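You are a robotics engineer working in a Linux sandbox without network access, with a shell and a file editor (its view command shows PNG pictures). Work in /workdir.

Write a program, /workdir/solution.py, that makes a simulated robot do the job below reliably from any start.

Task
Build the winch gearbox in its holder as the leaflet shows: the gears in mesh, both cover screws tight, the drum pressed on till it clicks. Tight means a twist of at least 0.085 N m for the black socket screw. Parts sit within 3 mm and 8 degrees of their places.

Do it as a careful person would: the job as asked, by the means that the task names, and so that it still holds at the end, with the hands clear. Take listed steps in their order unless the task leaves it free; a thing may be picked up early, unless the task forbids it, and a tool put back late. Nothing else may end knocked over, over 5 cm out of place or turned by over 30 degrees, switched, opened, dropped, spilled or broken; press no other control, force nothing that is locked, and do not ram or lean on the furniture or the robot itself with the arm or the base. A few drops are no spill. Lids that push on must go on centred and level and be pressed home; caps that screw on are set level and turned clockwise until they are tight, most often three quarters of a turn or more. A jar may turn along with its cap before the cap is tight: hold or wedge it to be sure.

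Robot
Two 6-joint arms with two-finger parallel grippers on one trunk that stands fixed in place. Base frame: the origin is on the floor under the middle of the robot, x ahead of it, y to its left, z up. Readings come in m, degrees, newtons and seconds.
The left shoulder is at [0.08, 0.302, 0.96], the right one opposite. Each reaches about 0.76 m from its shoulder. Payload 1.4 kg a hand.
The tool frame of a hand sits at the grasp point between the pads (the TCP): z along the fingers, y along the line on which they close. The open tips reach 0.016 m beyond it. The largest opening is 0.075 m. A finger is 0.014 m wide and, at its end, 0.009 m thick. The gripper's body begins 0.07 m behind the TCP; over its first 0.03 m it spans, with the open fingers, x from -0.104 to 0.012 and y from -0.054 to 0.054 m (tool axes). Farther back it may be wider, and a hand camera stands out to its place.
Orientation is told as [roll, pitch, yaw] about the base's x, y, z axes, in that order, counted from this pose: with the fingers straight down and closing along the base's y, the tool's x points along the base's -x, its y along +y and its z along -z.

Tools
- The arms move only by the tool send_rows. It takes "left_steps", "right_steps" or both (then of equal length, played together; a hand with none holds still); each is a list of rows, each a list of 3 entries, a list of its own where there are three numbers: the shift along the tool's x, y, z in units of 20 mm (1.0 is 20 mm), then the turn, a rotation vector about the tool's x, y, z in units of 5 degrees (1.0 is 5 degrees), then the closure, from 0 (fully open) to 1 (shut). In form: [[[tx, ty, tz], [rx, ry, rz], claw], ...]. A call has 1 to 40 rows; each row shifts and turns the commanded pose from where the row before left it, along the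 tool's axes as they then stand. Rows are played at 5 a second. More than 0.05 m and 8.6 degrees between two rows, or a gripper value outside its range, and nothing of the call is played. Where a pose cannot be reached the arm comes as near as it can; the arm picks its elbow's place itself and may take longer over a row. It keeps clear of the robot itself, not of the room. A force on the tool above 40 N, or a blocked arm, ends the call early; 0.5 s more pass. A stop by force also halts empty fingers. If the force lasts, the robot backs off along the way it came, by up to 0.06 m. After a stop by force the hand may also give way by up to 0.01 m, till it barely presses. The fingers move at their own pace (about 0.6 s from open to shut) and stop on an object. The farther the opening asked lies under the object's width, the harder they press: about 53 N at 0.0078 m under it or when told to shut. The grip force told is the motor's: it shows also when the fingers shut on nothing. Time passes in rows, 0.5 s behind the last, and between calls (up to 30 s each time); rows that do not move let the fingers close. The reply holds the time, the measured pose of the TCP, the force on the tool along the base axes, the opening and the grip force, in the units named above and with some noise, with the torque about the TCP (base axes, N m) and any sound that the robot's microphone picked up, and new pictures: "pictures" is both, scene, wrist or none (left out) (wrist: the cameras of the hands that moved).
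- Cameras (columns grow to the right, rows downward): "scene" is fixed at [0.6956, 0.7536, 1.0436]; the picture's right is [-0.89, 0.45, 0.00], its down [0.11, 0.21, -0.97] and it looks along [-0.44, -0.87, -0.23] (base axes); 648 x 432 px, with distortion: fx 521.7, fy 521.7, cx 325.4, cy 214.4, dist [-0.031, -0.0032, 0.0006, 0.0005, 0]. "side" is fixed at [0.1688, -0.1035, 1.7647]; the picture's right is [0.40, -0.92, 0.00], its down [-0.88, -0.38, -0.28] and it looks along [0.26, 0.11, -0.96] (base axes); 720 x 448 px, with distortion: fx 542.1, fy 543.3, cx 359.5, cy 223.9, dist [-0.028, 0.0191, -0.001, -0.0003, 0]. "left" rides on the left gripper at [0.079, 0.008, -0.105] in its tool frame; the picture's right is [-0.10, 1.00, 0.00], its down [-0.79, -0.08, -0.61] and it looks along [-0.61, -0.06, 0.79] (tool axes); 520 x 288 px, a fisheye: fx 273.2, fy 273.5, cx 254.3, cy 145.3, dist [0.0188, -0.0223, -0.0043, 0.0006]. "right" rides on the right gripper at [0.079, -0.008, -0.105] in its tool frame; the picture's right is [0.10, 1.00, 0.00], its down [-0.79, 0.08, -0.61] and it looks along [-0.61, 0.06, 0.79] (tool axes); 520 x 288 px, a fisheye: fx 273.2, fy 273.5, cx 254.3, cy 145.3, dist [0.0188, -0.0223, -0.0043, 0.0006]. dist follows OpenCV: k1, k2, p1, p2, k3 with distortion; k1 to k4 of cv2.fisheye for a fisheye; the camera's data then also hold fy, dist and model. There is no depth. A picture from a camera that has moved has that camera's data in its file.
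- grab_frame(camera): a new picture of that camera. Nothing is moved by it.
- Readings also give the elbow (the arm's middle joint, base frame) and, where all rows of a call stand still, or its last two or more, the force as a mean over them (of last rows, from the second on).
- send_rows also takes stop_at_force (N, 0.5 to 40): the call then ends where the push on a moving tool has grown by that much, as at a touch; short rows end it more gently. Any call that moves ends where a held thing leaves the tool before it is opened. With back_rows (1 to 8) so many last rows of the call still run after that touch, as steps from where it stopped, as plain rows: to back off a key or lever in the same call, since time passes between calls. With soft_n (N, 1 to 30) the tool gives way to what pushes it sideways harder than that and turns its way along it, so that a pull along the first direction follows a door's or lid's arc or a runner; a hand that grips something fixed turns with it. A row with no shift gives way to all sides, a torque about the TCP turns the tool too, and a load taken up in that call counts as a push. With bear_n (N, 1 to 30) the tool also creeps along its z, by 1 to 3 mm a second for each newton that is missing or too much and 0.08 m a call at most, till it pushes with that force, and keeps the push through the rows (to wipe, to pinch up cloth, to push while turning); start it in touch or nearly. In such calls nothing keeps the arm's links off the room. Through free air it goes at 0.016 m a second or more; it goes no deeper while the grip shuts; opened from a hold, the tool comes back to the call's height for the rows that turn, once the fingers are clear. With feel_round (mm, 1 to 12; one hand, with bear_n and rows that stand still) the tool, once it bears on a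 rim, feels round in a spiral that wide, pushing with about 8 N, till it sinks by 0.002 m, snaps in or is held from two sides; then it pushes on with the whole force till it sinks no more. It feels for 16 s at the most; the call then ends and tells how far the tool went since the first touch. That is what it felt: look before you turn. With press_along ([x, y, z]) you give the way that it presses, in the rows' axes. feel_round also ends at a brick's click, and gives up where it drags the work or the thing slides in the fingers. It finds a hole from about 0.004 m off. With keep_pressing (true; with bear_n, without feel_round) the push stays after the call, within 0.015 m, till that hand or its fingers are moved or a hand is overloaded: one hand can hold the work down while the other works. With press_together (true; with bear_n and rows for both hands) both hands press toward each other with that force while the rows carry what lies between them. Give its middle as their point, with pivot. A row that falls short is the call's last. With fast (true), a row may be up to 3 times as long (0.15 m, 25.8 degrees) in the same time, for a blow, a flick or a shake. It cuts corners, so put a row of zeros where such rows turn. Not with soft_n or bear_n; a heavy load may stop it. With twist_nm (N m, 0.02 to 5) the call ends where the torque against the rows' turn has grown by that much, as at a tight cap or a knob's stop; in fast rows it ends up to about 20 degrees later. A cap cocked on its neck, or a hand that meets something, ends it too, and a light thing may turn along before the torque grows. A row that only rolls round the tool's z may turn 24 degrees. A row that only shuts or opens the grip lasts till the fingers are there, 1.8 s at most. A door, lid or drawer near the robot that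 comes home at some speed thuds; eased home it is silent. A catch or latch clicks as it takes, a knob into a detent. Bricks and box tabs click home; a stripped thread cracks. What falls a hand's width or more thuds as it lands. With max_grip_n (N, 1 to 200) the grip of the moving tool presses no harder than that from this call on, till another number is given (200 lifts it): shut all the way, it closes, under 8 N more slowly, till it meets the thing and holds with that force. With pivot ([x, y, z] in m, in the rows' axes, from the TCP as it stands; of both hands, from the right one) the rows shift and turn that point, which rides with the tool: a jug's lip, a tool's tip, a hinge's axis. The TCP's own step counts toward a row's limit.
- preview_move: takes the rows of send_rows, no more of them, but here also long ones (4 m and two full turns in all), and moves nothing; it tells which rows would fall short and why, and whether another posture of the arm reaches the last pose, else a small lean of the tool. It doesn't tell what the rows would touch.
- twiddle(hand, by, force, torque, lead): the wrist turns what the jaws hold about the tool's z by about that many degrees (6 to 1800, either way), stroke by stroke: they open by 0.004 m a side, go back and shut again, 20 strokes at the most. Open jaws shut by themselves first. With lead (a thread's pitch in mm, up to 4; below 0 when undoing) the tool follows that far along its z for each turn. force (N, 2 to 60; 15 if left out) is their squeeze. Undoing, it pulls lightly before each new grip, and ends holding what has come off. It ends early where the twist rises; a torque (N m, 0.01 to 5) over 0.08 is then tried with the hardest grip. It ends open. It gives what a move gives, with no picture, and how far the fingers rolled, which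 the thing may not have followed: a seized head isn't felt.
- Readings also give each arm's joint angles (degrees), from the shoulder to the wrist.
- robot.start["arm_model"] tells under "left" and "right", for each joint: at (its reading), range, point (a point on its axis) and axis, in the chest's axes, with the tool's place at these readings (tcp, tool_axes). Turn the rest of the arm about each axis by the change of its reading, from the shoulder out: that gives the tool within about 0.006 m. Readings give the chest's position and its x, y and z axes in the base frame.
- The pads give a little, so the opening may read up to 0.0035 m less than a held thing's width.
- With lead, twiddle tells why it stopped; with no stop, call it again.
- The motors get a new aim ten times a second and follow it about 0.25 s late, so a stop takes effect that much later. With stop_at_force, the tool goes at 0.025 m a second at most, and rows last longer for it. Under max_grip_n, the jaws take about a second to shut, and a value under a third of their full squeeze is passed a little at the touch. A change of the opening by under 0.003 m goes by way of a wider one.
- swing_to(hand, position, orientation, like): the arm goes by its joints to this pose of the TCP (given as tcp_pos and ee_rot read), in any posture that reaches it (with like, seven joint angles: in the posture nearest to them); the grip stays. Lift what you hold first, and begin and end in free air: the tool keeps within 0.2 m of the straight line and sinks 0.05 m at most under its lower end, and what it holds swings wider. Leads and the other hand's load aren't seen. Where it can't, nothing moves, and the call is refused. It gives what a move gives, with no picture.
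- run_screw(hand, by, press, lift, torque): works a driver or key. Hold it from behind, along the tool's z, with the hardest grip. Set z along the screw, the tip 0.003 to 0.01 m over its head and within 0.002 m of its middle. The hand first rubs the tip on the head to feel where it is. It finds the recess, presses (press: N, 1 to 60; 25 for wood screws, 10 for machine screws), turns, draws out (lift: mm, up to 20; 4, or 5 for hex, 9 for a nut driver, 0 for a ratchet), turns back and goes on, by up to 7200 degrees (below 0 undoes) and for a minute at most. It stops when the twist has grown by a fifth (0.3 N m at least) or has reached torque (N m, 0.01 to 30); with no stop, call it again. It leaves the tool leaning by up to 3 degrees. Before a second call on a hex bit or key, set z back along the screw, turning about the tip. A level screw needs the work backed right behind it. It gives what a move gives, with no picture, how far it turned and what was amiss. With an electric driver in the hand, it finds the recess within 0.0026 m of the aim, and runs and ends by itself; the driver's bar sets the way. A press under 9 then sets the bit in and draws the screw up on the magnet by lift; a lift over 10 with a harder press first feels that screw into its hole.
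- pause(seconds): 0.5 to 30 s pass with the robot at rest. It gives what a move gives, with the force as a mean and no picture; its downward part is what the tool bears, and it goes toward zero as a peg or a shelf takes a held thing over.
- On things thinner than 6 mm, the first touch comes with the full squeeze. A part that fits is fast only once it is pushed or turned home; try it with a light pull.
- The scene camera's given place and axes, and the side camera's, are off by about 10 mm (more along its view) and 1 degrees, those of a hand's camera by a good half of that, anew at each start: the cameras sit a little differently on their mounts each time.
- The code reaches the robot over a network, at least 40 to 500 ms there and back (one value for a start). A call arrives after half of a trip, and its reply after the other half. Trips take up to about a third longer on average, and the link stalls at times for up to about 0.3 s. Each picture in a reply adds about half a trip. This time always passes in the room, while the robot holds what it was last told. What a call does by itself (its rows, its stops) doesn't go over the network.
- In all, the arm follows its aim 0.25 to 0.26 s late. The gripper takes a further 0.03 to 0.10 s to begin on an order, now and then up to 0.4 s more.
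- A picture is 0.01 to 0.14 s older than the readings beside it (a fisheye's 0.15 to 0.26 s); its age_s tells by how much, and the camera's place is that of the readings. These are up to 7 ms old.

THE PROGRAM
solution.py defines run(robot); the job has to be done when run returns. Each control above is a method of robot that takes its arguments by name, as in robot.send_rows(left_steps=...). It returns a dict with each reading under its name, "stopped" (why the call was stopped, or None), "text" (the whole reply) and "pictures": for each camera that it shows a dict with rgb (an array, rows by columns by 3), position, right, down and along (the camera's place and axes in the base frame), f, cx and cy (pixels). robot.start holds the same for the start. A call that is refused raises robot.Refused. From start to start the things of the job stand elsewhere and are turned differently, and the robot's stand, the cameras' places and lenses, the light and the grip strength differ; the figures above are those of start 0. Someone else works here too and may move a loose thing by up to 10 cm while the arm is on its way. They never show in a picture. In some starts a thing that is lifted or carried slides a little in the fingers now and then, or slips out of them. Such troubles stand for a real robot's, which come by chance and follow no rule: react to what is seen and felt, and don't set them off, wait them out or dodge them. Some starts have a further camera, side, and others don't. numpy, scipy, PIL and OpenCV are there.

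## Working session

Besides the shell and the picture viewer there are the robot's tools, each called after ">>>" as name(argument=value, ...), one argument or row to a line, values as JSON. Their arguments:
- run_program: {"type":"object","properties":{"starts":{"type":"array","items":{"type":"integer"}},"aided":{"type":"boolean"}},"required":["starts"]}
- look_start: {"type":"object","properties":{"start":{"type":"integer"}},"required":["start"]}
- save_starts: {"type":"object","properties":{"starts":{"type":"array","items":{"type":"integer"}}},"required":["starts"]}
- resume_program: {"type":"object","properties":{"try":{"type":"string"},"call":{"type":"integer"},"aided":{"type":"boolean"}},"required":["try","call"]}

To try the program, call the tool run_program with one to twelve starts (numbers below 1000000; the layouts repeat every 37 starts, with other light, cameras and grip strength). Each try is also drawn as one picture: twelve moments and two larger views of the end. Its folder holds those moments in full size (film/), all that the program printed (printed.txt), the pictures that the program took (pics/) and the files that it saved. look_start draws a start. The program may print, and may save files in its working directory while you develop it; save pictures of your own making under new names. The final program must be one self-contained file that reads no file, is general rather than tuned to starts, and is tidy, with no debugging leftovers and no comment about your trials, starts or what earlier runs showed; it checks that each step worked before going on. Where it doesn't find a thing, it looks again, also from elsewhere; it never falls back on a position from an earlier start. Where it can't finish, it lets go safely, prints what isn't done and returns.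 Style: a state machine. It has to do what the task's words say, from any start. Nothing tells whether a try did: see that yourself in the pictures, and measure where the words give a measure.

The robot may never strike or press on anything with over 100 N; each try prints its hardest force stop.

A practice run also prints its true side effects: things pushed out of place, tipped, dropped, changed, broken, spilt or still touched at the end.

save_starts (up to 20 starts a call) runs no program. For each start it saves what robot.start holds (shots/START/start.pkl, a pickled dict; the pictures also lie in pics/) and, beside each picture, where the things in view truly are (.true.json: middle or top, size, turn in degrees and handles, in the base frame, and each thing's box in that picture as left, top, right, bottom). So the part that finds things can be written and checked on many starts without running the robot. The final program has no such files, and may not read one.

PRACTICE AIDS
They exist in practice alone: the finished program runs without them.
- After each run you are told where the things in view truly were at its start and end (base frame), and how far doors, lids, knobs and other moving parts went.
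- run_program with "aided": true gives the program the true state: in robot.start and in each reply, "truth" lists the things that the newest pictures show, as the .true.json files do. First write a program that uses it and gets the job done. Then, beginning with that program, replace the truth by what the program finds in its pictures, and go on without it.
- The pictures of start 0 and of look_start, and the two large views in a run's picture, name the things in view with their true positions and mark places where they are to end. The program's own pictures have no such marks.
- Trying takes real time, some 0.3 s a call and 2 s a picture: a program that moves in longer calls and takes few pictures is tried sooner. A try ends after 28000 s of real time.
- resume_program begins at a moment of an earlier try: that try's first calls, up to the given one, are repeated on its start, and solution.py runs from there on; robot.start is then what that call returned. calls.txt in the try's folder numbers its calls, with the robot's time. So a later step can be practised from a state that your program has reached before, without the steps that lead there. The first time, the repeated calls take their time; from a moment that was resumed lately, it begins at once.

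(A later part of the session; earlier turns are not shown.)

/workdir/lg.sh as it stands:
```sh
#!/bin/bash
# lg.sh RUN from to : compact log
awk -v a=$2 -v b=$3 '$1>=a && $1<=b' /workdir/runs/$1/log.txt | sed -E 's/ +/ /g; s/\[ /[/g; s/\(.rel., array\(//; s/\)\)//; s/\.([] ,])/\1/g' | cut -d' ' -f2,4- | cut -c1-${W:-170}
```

```bash
cd /workdir && cat src/d_shapes.py; sed -n 1,60p src/a_geom.py
```

```text
# --------------------------------------------------------------------------
# The shapes of the parts, and fitting them to pictures
# --------------------------------------------------------------------------

CORNERS = np.array([[-1, -1], [-1, 1], [1, 1], [1, -1]])


def ring(radius, z, count=24, centre=(0.0, 0.0)):
    """Points and tangents on a level circle."""
    a = np.arange(count) * 2 * np.pi / count
    return (at(centre, z) + radius * np.c_[np.cos(a), np.sin(a), 0 * a], np.c_[-np.sin(a), np.cos(a), 0 * a])


def line(a, b, count=8):
    """Points and tangents on a straight edge, without its ends."""
    a, b = np.array(a, float), np.array(b, float)
    return a + (b - a) * np.linspace(0.1, 0.9, count)[:, None], np.tile(unit(b - a), (count, 1))


def box(half, low, high, centre=(0.0, 0.0)):
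    """The corners of an upright box."""
    return np.array([at(centre + corner * half, z) for corner in CORNERS for z in (low, high)])


def joined(edges):
    return np.concatenate([e[0] for e in edges]), np.concatenate([e[1] for e in edges])


class Round:
    """A part that is round about its upright axis, given in millimetres from its foot.

    steps are its cylinders (radius, bottom, top); teeth reach beyond those named in toothed.
    """

    def __init__(self, steps, bore=0.0, toothed=()):
        self.steps = np.array(steps, float) * MM
        self.bore = bore * MM
        self.outer = self.steps.copy()
        self.outer[list(toothed), 0] += 1.5 * MM
        self.smooth = np.delete(self.steps, list(toothed), 0)
        self.height = self.steps[-1, 2]
        self.radius = self.outer[:, 0].max()

    def outline(self, eye):
        """The edges seen from eye, all in the part's own frame."""
        edges = [ring(self.bore, self.height)] if self.bore else []
        for r, low, high in self.smooth:
            edges += [ring(r, z, 24 if r < 0.012 else 48) for z in (low, high)]
            for side in (-1, 1):
                a = np.arctan2(eye[1], eye[0]) + side * np.arccos(r / max(r, norm(eye[:2])))
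                flank = r * np.array([np.cos(a), np.sin(a)])
                edges.append(line(at(flank, low), at(flank, high), 1 + int((high - low) / (1.2 * MM))))
        points, tangents = joined(edges)
        d = eye - points + 1e-9
        seen = np.ones(len(points), bool)
        for r, low, high in self.steps:
            t0, t1 = np.sort([(z - points[:, 2]) / d[:, 2] for z in (low + 0.05 * MM, high - 0.05 * MM)], 0)
            t0 = np.maximum(t0, 0)
            t = np.clip(-(points * d)[:, :2].sum(1) / (norm(d[:, :2]) ** 2 + 1e-12), t0, t1)
            seen &= (t1 <= t0) | (norm((points + t[:, None] * d)[:, :2]) > r - 0.05 * MM)
        return points[seen], tangents[seen]

    def solids(self):
        """Points on each of its cylinders."""
        return [np.r_[ring(r, low)[0], ring(r, high)[0]] for r, low, high in self.outer]

    def skin(self):
        return np.concatenate(self.solids() + [np.zeros((1, 3))])


# The case, in a frame on the table under its middle; its length runs along y.
CASE_HALF = np.array([27, 66]) * MM
FLOOR, POST_TOP = 16 * MM, 42 * MM
POST_HALF, POST_SPAN = 14 * MM, np.array([51, 65]) * MM
IN, MID, OUT = 38 * MM, 8 * MM, -22 * MM
SHAFT_TOPS = {IN: 50.5 * MM, MID: 50.5 * MM, OUT: 65.5 * MM}
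SCREW_HOLES = (58 * MM, -58 * MM)
CASE_SOLIDS = [box(CASE_HALF, 4 * MM, FLOOR)] + [
    box((POST_HALF, np.ptp(POST_SPAN) / 2), FLOOR, POST_TOP, (0, s * POST_SPAN.mean())) for s in (-1, 1)]
HOLDER = [box(np.array(half) * MM, 0, top * MM, np.array(centre) * side * MM) for side in (-1, 1)
          for half, top, centre in (((3, 72), 12, (29, 0)), ((32, 3), 12, (0, 69)), ((32, 7), 6, (0, 78)))]
HOLDER_HALF = np.array([37, 87]) * MM

# The block with the shafts and the key, and the cover's rest, in frames of the same kind.
BLOCK_HALF, BLOCK_TOP, HOLE_FLOOR = np.array([26, 104]) * MM, 24 * MM, 8 * MM
BLOCK_HOLES, KEY_HOLE = np.array([85, 51, 17, -17, -51]) * MM, -85 * MM
BLOCK = box(BLOCK_HALF, 0, BLOCK_TOP)
KEY_STEM = box((5 * MM, 5 * MM), 0, 80 * MM, (0, KEY_HOLE))
KEY_HANDLE = box((34 * MM, 8 * MM), 78 * MM, 94 * MM, (0, KEY_HOLE))
REST_TOP = 10 * MM
REST_BARS = [box((32 * MM, 5 * MM), 0, REST_TOP, (0, y)) for y in (-43 * MM, 43 * MM)]

# The robot's own trunk, in the base frame.
TRUNK = box((0.073, 0.46), TABLE, 0.868, (0.073, 0))


class Cover:
    """The clear plate, in a frame under its middle with the case's axes."""
    height = 6 * MM
    radius = norm(CASE_HALF)

    def outline(self, eye):
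        edges = [ring(3.3 * MM, self.height, 12, (0, y)) for y in (IN, MID, OUT) + SCREW_HOLES]
        for a, b in zip(CORNERS * CASE_HALF, np.roll(CORNERS, 1, 0) * CASE_HALF):
            facing = (eye[:2] - a) @ (a + b) > 0
            edges.append(line(at(a, self.height * (not facing)), at(b, self.height * (not facing)),
                              int(norm(a - b) / (2.5 * MM))))
        return joined(edges)

    def solids(self):
        return [box(CASE_HALF, 0, self.height)]

    def skin(self):
        return np.array([at(CASE_HALF * (x, y), 0) for x in np.linspace(-1, 1, 5) for y in np.linspace(-1, 1, 11)])


SHAPES = {
    'bush': Round([(5.7, 0, 8), (8.4, 8, 13.5)], bore=3.1),
    'short shaft': Round([(3, 0, 43)]),
    'long shaft': Round([(3, 0, 58)]),
    'spacer': Round([(5.5, 0, 9)], bore=3.2),
    'orange gear': Round([(22.5, 0, 9), (7.5, 9, 18)], bore=3.1, toothed=(0, 1)),
    'pinion': Round([(7.5, 0, 9), (5.4, 9, 18)], bore=3.0, toothed=(0,)),
    'blue gear': Round([(22.5, 0, 9)], bore=3.1, toothed=(0,)),
    'cover': Cover(),
    'screw': Round([(2.8, 0, 10), (4.8, 10, 16)]),
    'drum': Round([(15, 0, 2), (8.5, 2, 20), (15, 20, 22)]),
}
SHAFTS = ('short shaft', 'long shaft')
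REVERSIBLE = SHAFTS + ('spacer',)

# The angles from upright at which each part can come to rest on a level face.
LEANS = {kind: (0,) for kind in SHAPES} | {
    'bush': (0, 71, 180), 'short shaft': (90,), 'long shaft': (90,), 'spacer': (0, 90),
    'pinion': (0, 90, 180), 'screw': (0, 75, 180), 'drum': (0, 90)}


def case_outline(eye):
    w = CASE_HALF[0]
    edges = [ring(6 * MM, FLOOR, centre=(0, y)) for y in (IN, MID, OUT)]
    edges += [ring(2.75 * MM, POST_TOP, 16, (0, y)) for y in SCREW_HOLES]
    for s in (-1, 1):
        edges.append(line([s * w, -0.05, FLOOR], [s * w, 0.05, FLOOR], 30))
        for y in POST_SPAN * s:
            edges.append(line([-POST_HALF, y, POST_TOP], [POST_HALF, y, POST_TOP], 12))
        for x in (-POST_HALF, POST_HALF):
            edges.append(line([x, s * POST_SPAN[0], POST_TOP], [x, s * POST_SPAN[1], POST_TOP]))
    return joined(edges)


def block_outline(eye):
    corners = [at(corner * BLOCK_HALF, BLOCK_TOP) for corner in CORNERS]
    edges = [line(a, b, int(norm(a - b) / (4 * MM))) for a, b in zip(corners, np.roll(corners, 1, 0))]
    return joined(edges + [ring(3.3 * MM, BLOCK_TOP, 12, (0, y)) for y in BLOCK_HOLES])


def above(shape, level):
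    """The outline of a shape without what lies under a level of its own frame."""
    def outline(eye):
        points, tangents = shape.outline(eye)
        return points[points[:, 2] >= level], tangents[points[:, 2] >= level]
    return outline


def freedom(turns=(0, 0, 0), shifts=(0, 0, 0), axes=np.eye(3)):
    """Covariance of a pose that may be off by these degrees and millimetres along the axes."""
    B = np.kron(np.eye(2), axes)
    return B @ np.diag(np.square(np.r_[np.radians(turns), np.array(shifts) * MM] + 1e-6)) @ B.T


def align(shot, outline, pose, covariance, search=0):
    """The pose that lays an outline on the picture's edges, and the share of it found there.

    With search, the best of the shifts up to that many sigmas is taken as the start.
    """
    def edges_at(pose):
        points, tangents = outline(pose.inv() @ shot.pose.p)
        points = pose @ points
        uv, normals = shot.across(points, tangents @ pose.R.T)
        seen = shot.shows(uv)
        points, uv, normals = points[seen], uv[seen], normals[seen]
        slope = np.array([((shot.project(points + d * 1e-5) - uv) * normals).sum(1) for d in np.eye(3)]).T / 1e-5
        return uv, normals, np.c_[cross(points - pose.p, slope), slope]

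    prior, stiffness = pose, np.linalg.inv(covariance)
    uv, normals, J = edges_at(pose)
    if len(uv) < 12:
        return pose, 0.0
    if search:
        pose = pose.shifted(best_shift(shot, pose, outline, covariance[3:, 3:] * search ** 2))
    for reach in (3, 2, 1.5, 1.5):
        uv, normals, J = edges_at(pose)
        if len(uv) < 12:
            return pose, 0.0
        offset, contrast = shot.edges(uv, normals, reach)
        weight = 4 * np.clip(contrast / 12, 0, 1) ** 2 / (1 + (offset * 3 / reach) ** 2) ** 2
        H = (J.T * weight) @ J + stiffness
        pose = pose.nudged(np.linalg.solve(H, J.T @ (weight * offset) - stiffness @ pose.minus(prior)))
    return pose, float(np.mean((abs(offset) < 0.7) * np.clip(contrast / 10, 0, 1)))


def best_shift(shot, pose, outline, spread):
    """The shift within the ellipsoid spread at which the outline meets the most contrast."""
    points, tangents = outline(pose.inv() @ shot.pose.p)
    points = pose @ points
    normals = shot.across(points, tangents @ pose.R.T)[1]
    sizes, axes = np.linalg.eigh(spread)
    pixel = norm(pose.p - shot.pose.p) / shot.focal[0]
    counts = np.minimum(np.ceil(np.sqrt(sizes[1:]) / pixel / 1.2), 14).astype(int)
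    grid = np.stack(np.meshgrid(*(np.linspace(-1, 1, 2 * n + 1) for n in counts)), -1).reshape(-1, 2)
    grid = grid[norm(grid) <= 1]
    shifts = (grid * np.sqrt(sizes[1:])) @ axes[:, 1:].T
    uv = shot.project(points + shifts[:, None])
    contrast = norm(sample(shot.rgb, uv + normals) - sample(shot.rgb, uv - normals))
    merit = (np.sqrt(np.minimum(contrast, 60)) * shot.shows(uv)).mean(1)
    return shifts[np.argmax(merit * (1 - 0.1 * norm(grid) ** 2))]
"""Builds the winch gearbox in its holder, in the order of the leaflet.

The hand cameras find their own place from the grid of the cutting mat, and
that corrects the arms' readings. Each part is found by its colour, measured
by its edges, carried on a path that is checked against a model of the table
top, put in by sight and touch, and looked at again before the next step.
Lengths are in metres, angles in degrees unless a name says otherwise.
"""
import collections
import copy
import functools
import itertools

import cv2
import numpy as np

MM = 0.001
TABLE = 0.740                       # height of the table top
MAT = TABLE + 0.5 * MM              # height of the cutting mat's face
GRID = 0.020                        # pitch of the lines on the mat
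UP = np.array([0.0, 0.0, 1.0])
FINGERS_DOWN = np.diag([-1.0, 1.0, -1.0])
NEXT, LAST = np.array([1, 2, 0]), np.array([2, 0, 1])
HANDS = ('left', 'right')
SIDE = {'left': 1.0, 'right': -1.0}


class Trouble(Exception):
    """A step did not go as it should; the text says what was seen or felt."""


# --------------------------------------------------------------------------
# Poses
# --------------------------------------------------------------------------

def norm(v):
    return np.sqrt(np.square(v).sum(-1))


def unit(v):
    return v / (norm(v)[..., None] + 1e-12)


def cross(a, b):
    return a.take(NEXT, -1) * b.take(LAST, -1) - a.take(LAST, -1) * b.take(NEXT, -1)


def turn(rotvec):
    return cv2.Rodrigues(np.asarray(rotvec, float))[0]


def rotvec(R):
    return cv2.Rodrigues(R)[0].ravel()


def angle_between(A, B):
    return np.degrees(np.arccos(np.clip((np.trace(A.T @ B) - 1) / 2, -1, 1)))


def wrap(angle, period=360.0):
```

```bash
cd /workdir && grep -n "TROUBLE" runs/038_start72/log.txt | head -5; grep -n "TROUBLE" runs/038_start38/log.txt | head -5; W=120 ./lg.sh 038_start72 45 110 | grep -v "look\|likeness" | head -70
```

```text
281: 249  552.3 !! TROUBLE the bush does not go down to its seat
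75:  66  170.6 !! TROUBLE the bush is not where it was
259: 211  470.5 !! TROUBLE the bush does not go in
370: 267  615.5 !! TROUBLE the fingers stand 5 mm apart on the bush
431: 298  696.6 !! TROUBLE the fingers stand 0 mm apart on the bush
466: 315  741.1 !! TROUBLE the fingers stand 13 mm apart on the bush
46 go_toward move 42 [0.2, 0.6, 31 ] F [0 -0 1] w 15.50 
47 see_case [280.1 60.1 740 ] d [-0 0 -0.1 -0.1 -0.1 0 ] share 0.71 
47 == thread bush
48 hover move 8 [-0.5, 1.2, 19.5] F [-4 3 1] w 15.50 
50 thread sink touch 12 [0.6, 0.8, 15.6] F [0 -1 1] w 15.50 STOP 
51 twist_in wiggle 8 [0.3, 2 , 14.5] F [-2 -0 14] w 15.50 
52 twist_in wiggle 8 [1 , -1.2, 10.8] F [-2 0 10] w 15.50 
53 twist_in sink touch 6 [1.1, -1.4, 11.2] F [1 -2 4] w 15.50 STOP 
54 twist_in sink touch 7 [1 , -1.3, 11 ] F [-0 -1 3] w 15.50 STOP 
55 hover move 10 [-0.6, -0.3, 19.6] F [0 1 2] w 15.50 
57 thread sink touch 12 [-0.4, 0.2, 14.7] F [1 -1 2] w 15.50 STOP 
58 twist_in wiggle 8 [1.3, -0.9, 12.9] F [-2 -1 13] w 15.50 
59 twist_in wiggle 8 [0.9, -0.6, 10.8] F [-1 -0 6] w 15.50 
60 twist_in sink touch 6 [1 , -0.5, 10.9] F [-1 -1 4] w 15.50 STOP 
61 twist_in sink touch 6 [1 , -0.7, 10.8] F [2 -2 3] w 15.50 STOP 
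62 hover move 11 [-0.4, 0.1, 20.4] F [-1 -1 2] w 15.50 
64 thread sink touch 13 [-0.6, 0.1, 14.9] F [2 -2 2] w 15.50 STOP 
65 twist_in wiggle 8 [1 , -0.6, 12.1] F [-2 1 7] w 15.50 
66 twist_in sink touch 7 [1.1, -1.7, 12 ] F [2 -3 1] w 15.50 STOP 
67 twist_in sink touch 7 [1 , -1.5, 11.8] F [0 -1 2] w 15.50 STOP 
68 hover move 10 [-0.5, 0.6, 20.6] F [0 -0 2] w 15.50 
70 thread sink touch 13 [-0 , 0.4, 13.9] F [-0 0 2] w 15.50 STOP 
71 thread sink touch 8 [-0.2, -0.1, 13.8] F [1 -3 3] w 15.50 STOP 
72 twist_in wiggle 8 [0.7, -1.6, 11.1] F [2 -3 8] w 15.50 
73 twist_in sink touch 7 [1 , -1.6, 11.3] F [0 -3 5] w 15.50 STOP 
74 twist_in sink touch 7 [0.6, -2 , 11.3] F [3 -3 4] w 15.50 STOP 
75 hover move 10 [-0.1, -0.2, 19.9] F [-1 2 1] w 15.50 
77 thread sink touch 12 [-0.4, 1 , 14 ] F [0 -2 2] w 15.50 STOP 
78 thread sink touch 8 [0.1, 1 , 13.7] F [0 -0 3] w 15.50 STOP 
79 twist_in wiggle 8 [1.2, -1 , 11.9] F [-1 -0 8] w 15.50 
80 twist_in sink touch 7 [1.1, -1.1, 11.3] F [1 -3 4] w 15.50 STOP 
81 twist_in sink touch 7 [1.1, -1.1, 11.3] F [0 -3 4] w 15.50 STOP 
82 hover move 11 [-0.9, -0.9, 19.6] F [1 -0 2] w 15.50 
84 thread sink touch 12 [0.3, -1.4, 13.1] F [2 -2 3] w 15.50 STOP 
85 thread sink touch 8 [0.4, -1.5, 12.7] F [-2 2 2] w 15.50 STOP 
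86 twist_in wiggle 8 [0.4, -1.7, 10.6] F [-2 1 10] w 15.50 
87 twist_in sink touch 6 [0.6, -1.9, 11.3] F [2 -2 3] w 15.50 STOP 
88 twist_in sink touch 7 [0.4, -2.1, 11.2] F [-0 1 3] w 15.50 STOP 
89 hover move 10 [-0.9, 0 , 20.3] F [2 -1 -0] w 15.50 
91 thread sink touch 13 [-0.1, 0.1, 13.5] F [2 -1 3] w 15.50 STOP 
92 thread sink touch 8 [0.3, 0.2, 13.2] F [1 -2 3] w 15.50 STOP 
93 twist_in wiggle 8 [0.6, -1.5, 10.4] F [-1 -2 11] w 15.50 
94 twist_in sink touch 6 [0.6, -1.4, 10.5] F [1 -3 6] w 15.50 STOP 
94 == seat bush
95 let_go set_opening 2 [0.3, -2 , 10.9] F [-0 0 0] w 24.10 
95 == inspect bush
96 rise shift 8 [280.1 96.5 802.6] F [2 -2 -3] w 24.10 
97 see_case [280.3 60.6 740 ] d [-0 -0 0.2 0.1 0.5 0 ] share 0.73 
97 inspect [280.1 97.7 748.6] d [0.4 0.1 0 -0 -0.4 0.6] share 0.20 ([0.28, 0.088, 0.759], 24, -37.0)
97 == feel bush
98 rise shift 1 [280.1 96.4 802.5] F [1 -1 -1] w 24.10 
99 feel_over set_opening 2 [280.5 96.6 803.5] F [0 -0 -1] w 0.00 
100 go_toward move 9 [279.9 98.7 789.8] F [0 1 1] w 0.00 
101 feel_over touch 13 [278.9 98.3 783.7] F [1 -2 2] w 0.00 STOP 
102 rise shift 2 [279.7 98.2 787.8] F [0 -0 -2] w 0.00 
102 == take_again bush
103 take_again set_opening 2 [279.7 98.1 787.7] F [0 -0 -1] w 24.30 
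104 descend move 4 [279.8 97.9 778.9] F [0 -0 1] w 24.30 
105 close_on set_opening 2 [279.8 97.9 778.9] F [-0 0 2] w 15.40 
106 close_on [279.7 100.3 754.4] d [-0.1 -0 0 -0.3 1.7 -0 ] share 0.19 ([0.28, 0.088, 0.759], 24, -37.0)
106 == seat bush
107 seat sink touch 9 [0.3, 0.5, 14.3] F [1 -0 3] w 15.40 STOP 
108 seat sink touch 9 [0.1, 0.1, 14.2] F [-1 1 4] w 15.40 STOP 
109 hop move 3 [-0.7, -0.1, 17.5] F [1 0 -2] w 15.40 
110 seat sink touch 11 [-0.1, -0.4, 14.3] F [-0 0 2] w 15.40 STOP 
```

```bash
cd /workdir && W=120 ./lg.sh 038_start38 36 125 | grep -v "look\|likeness\|see_" | head -90; cat dev/wig.py
```

```text
36 go_toward move 18 [239.1 -429.8 949.9] F [-0 -1 1] w 75.30 
37 go_toward move 16 [381.3 188.7 780 ] F [1 -0 1] w 30.50 
38 == grip bush
39 descend move 3 [381.9 189.2 771.6] F [0 -2 2] w 30.50 
41 descend move 3 [381.4 191.3 764 ] F [-3 0 1] w 30.50 
42 close_on set_opening 2 [381.6 191.2 763.3] F [-4 1 2] w 15.50 
43 close_on [381.3 191.9 740 ] d [-0 -0.1 -0 -0.1 0 0 ] share 0.58 ([0.381, 0.191, 0.747], 0, 170.0)
43 == carry bush
44 go_toward move 29 [-1.3, -0.5, 30.3] F [-0 -1 0] w 15.50 
45 == thread bush
46 hover move 8 [-0.1, -0.3, 19.7] F [-0 0 2] w 15.50 
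48 thread sink touch 12 [0.7, 0.3, 14.7] F [-1 1 1] w 15.50 STOP 
49 twist_in wiggle 8 [1.3, 1.1, 14.1] F [-1 -1 8] w 15.50 
50 twist_in wiggle 8 [1.3, 1.6, 13.3] F [-3 1 8] w 15.50 
51 hover move 14 [-0.2, 0.2, 20.1] F [1 -1 1] w 15.50 
53 thread sink touch 13 [-0.2, 0.1, 14.8] F [-0 0 1] w 15.50 STOP 
54 twist_in wiggle 8 [1.4, 0.6, 14 ] F [2 -3 8] w 15.50 
55 twist_in wiggle 8 [1.5, 1.4, 13.4] F [-4 4 8] w 15.50 
56 hover move 14 [0.7, -1 , 21.8] F [-0 -1 2] w 15.50 
58 thread sink touch 14 [0.1, -0.5, 16 ] F [2 -3 3] w 15.50 STOP 
59 twist_in wiggle 8 [0.2, -0.4, 11.2] F [-4 4 1] w 15.50 
60 twist_in sink touch 7 [0.1, -0.9, 9.1] F [2 -0 2] w 15.50 STOP 
60 == seat bush
61 let_go set_opening 2 [-1.2, -1.3, 9.1] F [-2 2 1] w 24.30 
61 == inspect bush
62 rise shift 8 [379.9 36.3 799.6] F [-0 1 -2] w 24.30 
63 inspect [380.3 37.6 748.5] d [0.4 0.3 -0 0 -0.5 0.5] share 0.31 ([0.38, 0.037, 0.755], 0, 99.0)
63 == choose bush
63 plan bush [286.2 -133.9 740 ] right (36, 8, 0) 31.00 goal [380.6 -22.1 748 ] 60 step 10.28 tilt 8
63 == approach bush
64 go_toward move 27 [239.7 429.1 949.7] F [0 0 1] w 24.30 
65 go_toward move 18 [283.7 -134.3 778.7] F [0 -0 2] w 31.40 
66 !! TROUBLE the bush is not where it was
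66 == recover bush
67 recover set_opening 2 [283.8 -135 778.3] F [-0 -0 2] w 31.40 
67 == search bush
68 go_toward move 11 [285.8 -132.8 880.3] F [-2 -1 0] w 75.00 
70 go_toward move 20 [286.2 -135.1 879.4] F [-2 -1 1] w 75.00 
72 go_toward move 34 [284.8 -132.3 879.8] F [0 -1 1] w 75.00 
73 found bush [306 -199.2 746.8] 0 0 ([0.306, -0.201, 0.747], 0, -54.0) examine
73 == examine bush
74 go_toward move 32 [301 -193.8 815.9] F [-1 -0 1] w 75.00 
76 go_toward move 16 [300.3 -202.3 815.1] F [-0 -1 1] w 75.00 
77 found bush [306.2 -201.5 746.7] 0 0 ([0.306, -0.201, 0.747], 0, -54.0) choose
77 == choose bush
77 plan bush [306.2 -201.5 740 ] right (24, 8, 0) 31.00 goal [380.6 -22.1 748 ] 60 step 10.28 tilt 8
77 == approach bush
78 go_toward move 11 [305.7 -201.7 780 ] F [0 -1 3] w 31.20 
79 == grip bush
80 descend move 3 [306.1 -201.4 771.9] F [0 1 1] w 31.20 
82 descend move 3 [305.4 -201.3 765.5] F [-1 -0 2] w 31.20 
83 close_on set_opening 2 [305.7 -201.9 765.1] F [-0 -0 2] w 15.60 
84 close_on [306 -201 740] d [0.1 -0.1 0 -0.1 0.1 0 ] share 0.56 ([0.306, -0.201, 0.747], 0, -54.0)
84 == carry bush
85 go_toward move 19 [2.3, -0.3, 31.1] F [0 -0 1] w 15.60 
86 == thread bush
87 hover move 9 [1.6, -1.5, 19.7] F [-2 -3 1] w 15.60 
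89 hover move 8 [1.4, -0.6, 19.7] F [0 -1 1] w 15.60 
91 thread sink touch 12 [0.8, -0.7, 14.8] F [1 1 2] w 15.60 STOP 
92 twist_in wiggle 8 [0.4, -0.7, 9.4] F [-0 -1 1] w 15.60 
93 twist_in sink touch 5 [0.4, -0.3, 9 ] F [3 2 4] w 15.60 STOP 
93 == seat bush
94 let_go set_opening 2 [0.8, 0.6, 8.4] F [-2 -1 1] w 24.40 
94 == inspect bush
95 rise shift 8 [380.6 -22.6 802 ] F [-2 -2 -0] w 24.40 
96 inspect [381.1 -22 748.2] d [0.2 0.1 -0 0.4 0.2 0.2] share 0.85 ([0.381, -0.022, 0.755], 0, -18.0)
96 == choose bush
96 plan bush [573.9 -119 740 ] right (24, 20, 0) 31.00 goal [380.8 8 748 ] 84 step 9.72 tilt 20
96 == approach bush
97 go_toward move 16 [571.6 -119.4 780.6] F [0 -1 2] w 31.20 
98 == grip bush
99 descend move 3 [572.2 -119.8 773.3] F [0 -1 1] w 31.20 
101 descend move 3 [572 -118.9 765.7] F [0 -0 0] w 31.20 
102 close_on set_opening 2 [572 -119 765.3] F [1 -0 2] w 15.10 
103 close_on [574.3 -117.8 740 ] d [0.1 -0.1 -0 0.1 0.2 0 ] share 0.60 ([0.574, -0.118, 0.747], 1, 42.0)
103 == carry bush
104 go_toward move 22 [1.1, 0.2, 29.2] F [1 0 1] w 15.10 
105 == thread bush
106 hover move 8 [0.5, -0.3, 19.3] F [0 1 1] w 15.10 
108 thread sink touch 12 [1.2, 2.7, 14 ] F [-1 0 3] w 15.00 STOP 
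109 twist_in wiggle 8 [1.3, 1.1, 11.8] F [-4 -3 5] w 15.00 
110 twist_in sink touch 7 [1.5, 1.1, 12.3] F [-1 0 3] w 15.10 STOP 
111 twist_in sink touch 7 [1.1, 0.9, 12 ] F [-4 -1 2] w 15.10 STOP 
112 hover move 12 [-1.7, 1.4, 19.2] F [-2 -2 0] w 15.10 
114 hover move 9 [-1 , 0.2, 20 ] F [1 0 1] w 15.10 
116 thread sink touch 13 [-0.5, 0.4, 16.9] F [0 -0 2] w 15.10 STOP 
117 twist_in wiggle 8 [1.3, 0.1, 12.8] F [1 1 1] w 15.10 
118 twist_in wiggle 8 [1.4, -0.1, 11.8] F [-3 -3 4] w 15.10 
119 twist_in sink touch 7 [1.3, 0.3, 12.5] F [4 3 3] w 15.10 STOP 
120 twist_in sink touch 8 [0.8, 0.8, 12.4] F [4 2 2] w 15.10 STOP 
import sys,glob,re; sys.path.insert(0,'/workdir/dev')
from ds import *
for run in sorted(sum((glob.glob(f'/workdir/runs/{r}_start*') for r in sys.argv[1:]),[])):
    r=run.split('/')[-1]; Ls=open(run+'/log.txt').read().split('\n'); log=readlog(r); kind=''; out=''; skip=False
    def tilt(n):
        T=log[n][2].get('truth') or []; c=[t for t in T if 'gearbox case' in t['name']]
        if not c: return '?'
        b=[t for t in T if 'bush' in t['name'] and norm((np.array(t['centre'])-c[0]['centre'])[:2])<.06]
        return max([t['tilt'] for t in b] or [-1])
    for l in Ls:
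        m=re.search(r'== thread (.*)',l)
        if m: kind=m.group(1); skip=False
        m=re.search(r'plan bush.* (left|right) .* tilt (-?\d+)',l)
        if m: tl=m.group(1)[0]+m.group(2)
        if kind!='bush' or skip: continue
        m=re.search(r"^ *(\d+) .*(thread sink touch|twist_in wiggle|twist_in sink touch) \d+ \('rel', array\(\[([^\]]*)\]\)\) F \[([^\]]*)\]",l)
        if m:
            n=int(m.group(1)); p=eval(m.group(3)); F=[float(v) for v in m.group(4).split()]; w={'thread sink touch':'T','twist_in wiggle':'W'}.get(m.group(2),'s')
            if w=='T' and not out.endswith('T '): 
                if out: print(out)
                out=f'{r[1:3]}_{r[9:]} {n} {tl} '
            t=tilt(n); out+=f'{w}({p[0]:.1f},{p[1]:.1f}) {p[2]:.1f} F{F[2]:.0f}'+(f' t{t}' if t=='?' or t>2 else '')+' | '+'T '*(w=='T')
            if t!='?' and t>10: skip=True; out+='PIVOT'
    if out: print(out)
```

```bash
cd /workdir && cat dev/tp.py; python3 dev/tp.py 038_start38 106 215 bush case | cut -c1-200 | head -60
```

```text
# true pose of one part (and the long shaft) relative to the case at given calls
import sys; sys.path.insert(0,'/workdir/dev')
from ds import *
log=readlog(sys.argv[1]); case=None; last=None
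for n,(name,k,o) in enumerate(log):
    T=o.get('truth') or []
    c=[t for t in T if 'gearbox case' in t['name']]
    if c: case=c[0]
    if case is None or not int(sys.argv[2])<=n<=int(sys.argv[3]): continue
    out=[]
    for t in T:
        d=mm(np.array(t['centre'])-case['centre'])
        if abs(d[0])<40 and abs(d[1])<75 and any(w in t['name'] for w in sys.argv[4:]):
            out.append(f"{t['name'][:12]} {d[0]:.0f},{d[1]:.0f},{t['centre'][2]*1e3:.0f} t{t['tilt']}")
    s=' | '.join(out)
    if s!=last: print(n,s); last=s
106 bronze bush 1,-22,755 t0 | bronze bush 0,38,755 t0 | bronze bush 1,8,763 t4 | purple gearb 0,0,763 t0
108 bronze bush 1,-22,755 t0 | bronze bush 0,38,755 t0 | bronze bush 1,9,759 t25 | purple gearb 0,0,763 t0
109 bronze bush 1,-22,755 t0 | bronze bush 0,38,755 t0 | bronze bush 1,8,757 t13 | purple gearb 0,0,763 t0
110 bronze bush 1,-22,755 t0 | bronze bush 0,38,755 t0 | bronze bush 1,9,757 t13 | purple gearb 0,0,763 t0
111 bronze bush 1,-22,755 t0 | bronze bush 0,37,755 t0 | bronze bush 1,8,757 t12 | purple gearb 0,0,763 t0
112 bronze bush 1,-22,755 t0 | bronze bush 1,37,755 t0 | bronze bush -2,8,764 t12 | purple gearb 0,0,763 t0
114 bronze bush 1,-22,755 t0 | bronze bush 1,37,755 t0 | bronze bush -1,7,765 t13 | purple gearb 0,0,763 t0
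116 bronze bush 1,-22,755 t0 | bronze bush 1,37,755 t0 | bronze bush 0,8,761 t13 | purple gearb 0,0,763 t0
117 bronze bush 1,-22,755 t0 | bronze bush 0,37,755 t0 | bronze bush 0,8,757 t13 | purple gearb 0,0,763 t0
118 bronze bush 1,-22,755 t0 | bronze bush 0,37,755 t0 | bronze bush 1,8,757 t12 | purple gearb 0,0,763 t0
121 bronze bush 0,-22,755 t0 | bronze bush 0,38,755 t0 | bronze bush 0,7,767 t12 | purple gearb 0,0,763 t0
122 bronze bush 0,-22,755 t0 | bronze bush 0,38,755 t0 | bronze bush -1,7,767 t12 | purple gearb 0,0,763 t0
123 bronze bush 0,-22,755 t0 | bronze bush 0,38,755 t0 | bronze bush -1,7,762 t12 | purple gearb 0,0,763 t0
124 bronze bush 0,-23,755 t0 | bronze bush 0,37,755 t0 | bronze bush 0,8,758 t14 | purple gearb 0,0,763 t0
125 bronze bush 0,-23,755 t0 | bronze bush 0,37,755 t0 | bronze bush 0,8,757 t14 | purple gearb 0,0,763 t0
128 bronze bush 0,-22,755 t0 | bronze bush 0,38,755 t0 | bronze bush 0,8,766 t14 | purple gearb 0,0,763 t0
130 bronze bush 0,-22,755 t0 | bronze bush 0,38,755 t0 | bronze bush -1,6,762 t14 | purple gearb 0,0,763 t0
131 bronze bush 0,-22,755 t0 | bronze bush 0,38,755 t0 | bronze bush 0,9,758 t14 | purple gearb 0,0,763 t0
132 bronze bush 0,-23,755 t0 | bronze bush 0,37,755 t0 | bronze bush 0,8,757 t14 | purple gearb 0,0,763 t0
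134 bronze bush 0,-23,756 t0 | bronze bush 0,37,755 t0 | bronze bush 0,8,758 t14 | purple gearb 0,0,763 t0
135 bronze bush 0,-22,759 t9 | bronze bush 1,38,759 t9 | bronze bush 1,8,766 t14 | purple gearb 0,0,767 t9
136 bronze bush 1,-22,759 t9 | bronze bush 1,38,759 t9 | bronze bush 1,8,766 t14 | purple gearb 0,0,767 t9
138 bronze bush 1,-23,759 t9 | bronze bush 1,37,759 t9 | bronze bush 1,8,762 t15 | purple gearb 0,0,767 t9
140 bronze bush 1,-22,759 t9 | bronze bush 1,37,759 t9 | bronze bush 1,8,762 t15 | purple gearb 0,0,767 t9
141 bronze bush 1,-23,759 t9 | bronze bush 1,37,759 t9 | bronze bush 2,6,767 t15 | purple gearb 0,0,767 t9
143 bronze bush 0,-23,759 t9 | bronze bush 0,37,759 t9 | bronze bush 1,8,762 t18 | purple gearb 0,0,767 t9
144 bronze bush 0,-23,759 t9 | bronze bush 0,37,759 t9 | bronze bush 1,9,762 t18 | purple gearb 0,0,767 t9
145 bronze bush 0,-23,759 t9 | bronze bush 0,37,759 t9 | bronze bush 1,9,762 t17 | purple gearb 0,0,767 t9
146 bronze bush 0,-22,759 t9 | bronze bush 1,37,759 t9 | bronze bush 2,7,767 t17 | purple gearb 0,0,767 t9
148 bronze bush 0,-22,759 t9 | bronze bush 1,37,759 t9 | bronze bush 1,5,767 t17 | purple gearb 0,0,767 t9
149 bronze bush 0,-22,759 t9 | bronze bush 1,37,759 t9 | bronze bush 1,6,766 t17 | purple gearb 0,0,767 t9
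150 bronze bush 0,-22,759 t9 | bronze bush 1,37,759 t9 | bronze bush 1,9,762 t17 | purple gearb 0,0,767 t9
152 bronze bush 0,-22,759 t9 | bronze bush 1,38,759 t9 | bronze bush 1,9,762 t17 | purple gearb 0,0,767 t9
153 bronze bush 1,-23,759 t9 | bronze bush 1,37,759 t9 | bronze bush 1,4,767 t18 | purple gearb 0,0,767 t9
155 bronze bush 1,-23,759 t9 | bronze bush 1,37,759 t9 | bronze bush 1,5,766 t18 | purple gearb 0,0,767 t9
156 bronze bush 1,-23,759 t9 | bronze bush 1,37,759 t9 | bronze bush 0,6,766 t25 | purple gearb 0,0,767 t9
157 bronze bush 1,-23,759 t9 | bronze bush 1,37,759 t9 | bronze bush 2,9,763 t25 | purple gearb 0,0,767 t9
159 bronze bush 1,-23,759 t9 | bronze bush 1,37,759 t9 | bronze bush 2,3,770 t26 | purple gearb 0,0,767 t9
161 bronze bush 1,-23,759 t9 | bronze bush 1,37,759 t9 | bronze bush 2,5,767 t26 | purple gearb 0,0,767 t9
162 bronze bush 1,-23,759 t9 | bronze bush 1,37,759 t9 | bronze bush 1,6,766 t26 | purple gearb 0,0,767 t9
163 bronze bush 1,-23,759 t9 | bronze bush 1,37,759 t9 | bronze bush 2,9,763 t25 | purple gearb 0,0,767 t9
165 bronze bush 1,-23,759 t9 | bronze bush 1,37,759 t9 | bronze bush 2,4,770 t26 | purple gearb 0,0,767 t9
167 bronze bush 1,-23,759 t9 | bronze bush 1,37,759 t9 | bronze bush 2,9,763 t25 | purple gearb 0,0,767 t9
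168 bronze bush 1,-23,759 t9 | bronze bush 1,37,759 t9 | bronze bush 1,9,763 t25 | purple gearb 0,0,767 t9
169 bronze bush 1,-23,759 t9 | bronze bush 1,37,759 t9 | bronze bush 2,9,763 t25 | purple gearb 0,0,767 t9
172 bronze bush 1,-23,759 t9 | bronze bush 1,37,759 t9 | bronze bush 1,3,770 t26 | purple gearb 0,0,767 t9
174 bronze bush 1,-23,759 t9 | bronze bush 1,37,759 t9 | bronze bush 1,3,767 t26 | purple gearb 0,0,767 t9
175 bronze bush 1,-22,759 t9 | bronze bush 1,38,759 t9 | bronze bush 1,10,764 t25 | purple gearb 0,0,767 t9
176 bronze bush 1,-23,759 t9 | bronze bush 1,37,759 t9 | bronze bush 2,9,763 t25 | purple gearb 0,0,767 t9
177 bronze bush 1,-23,759 t9 | bronze bush 1,37,759 t9 | bronze bush 2,4,771 t26 | purple gearb 0,0,767 t9
179 bronze bush 1,-23,759 t9 | bronze bush 1,37,759 t9 | bronze bush 2,5,766 t26 | purple gearb 0,0,767 t9
180 bronze bush 1,-23,759 t9 | bronze bush 1,37,759 t9 | bronze bush 2,9,763 t25 | purple gearb 0,0,767 t9
182 bronze bush 1,-23,759 t9 | bronze bush 1,37,759 t9 | bronze bush 2,5,770 t26 | purple gearb 0,0,767 t9
184 bronze bush 1,-23,759 t9 | bronze bush 1,37,759 t9 | bronze bush 2,8,765 t25 | purple gearb 0,0,767 t9
185 bronze bush 1,-23,759 t9 | bronze bush 1,37,759 t9 | bronze bush 2,9,763 t25 | purple gearb 0,0,767 t9
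187 bronze bush 1,-22,759 t9 | bronze bush 1,38,759 t9 | bronze bush 2,6,769 t26 | purple gearb 0,0,767 t9
189 bronze bush 1,-23,759 t9 | bronze bush 1,37,759 t9 | bronze bush 2,7,766 t25 | purple gearb 0,0,767 t9
190 bronze bush 1,-23,759 t9 | bronze bush 1,37,759 t9 | bronze bush 2,9,763 t25 | purple gearb 0,0,767 t9
192 bronze bush 1,-22,759 t9 | bronze bush 1,38,759 t9 | bronze bush 1,10,763 t24 | purple gearb 0,0,767 t9
193 bronze bush 1,-23,759 t9 | bronze bush 1,37,759 t9 | bronze bush 2,9,763 t24 | purple gearb 0,0,767 t9
```

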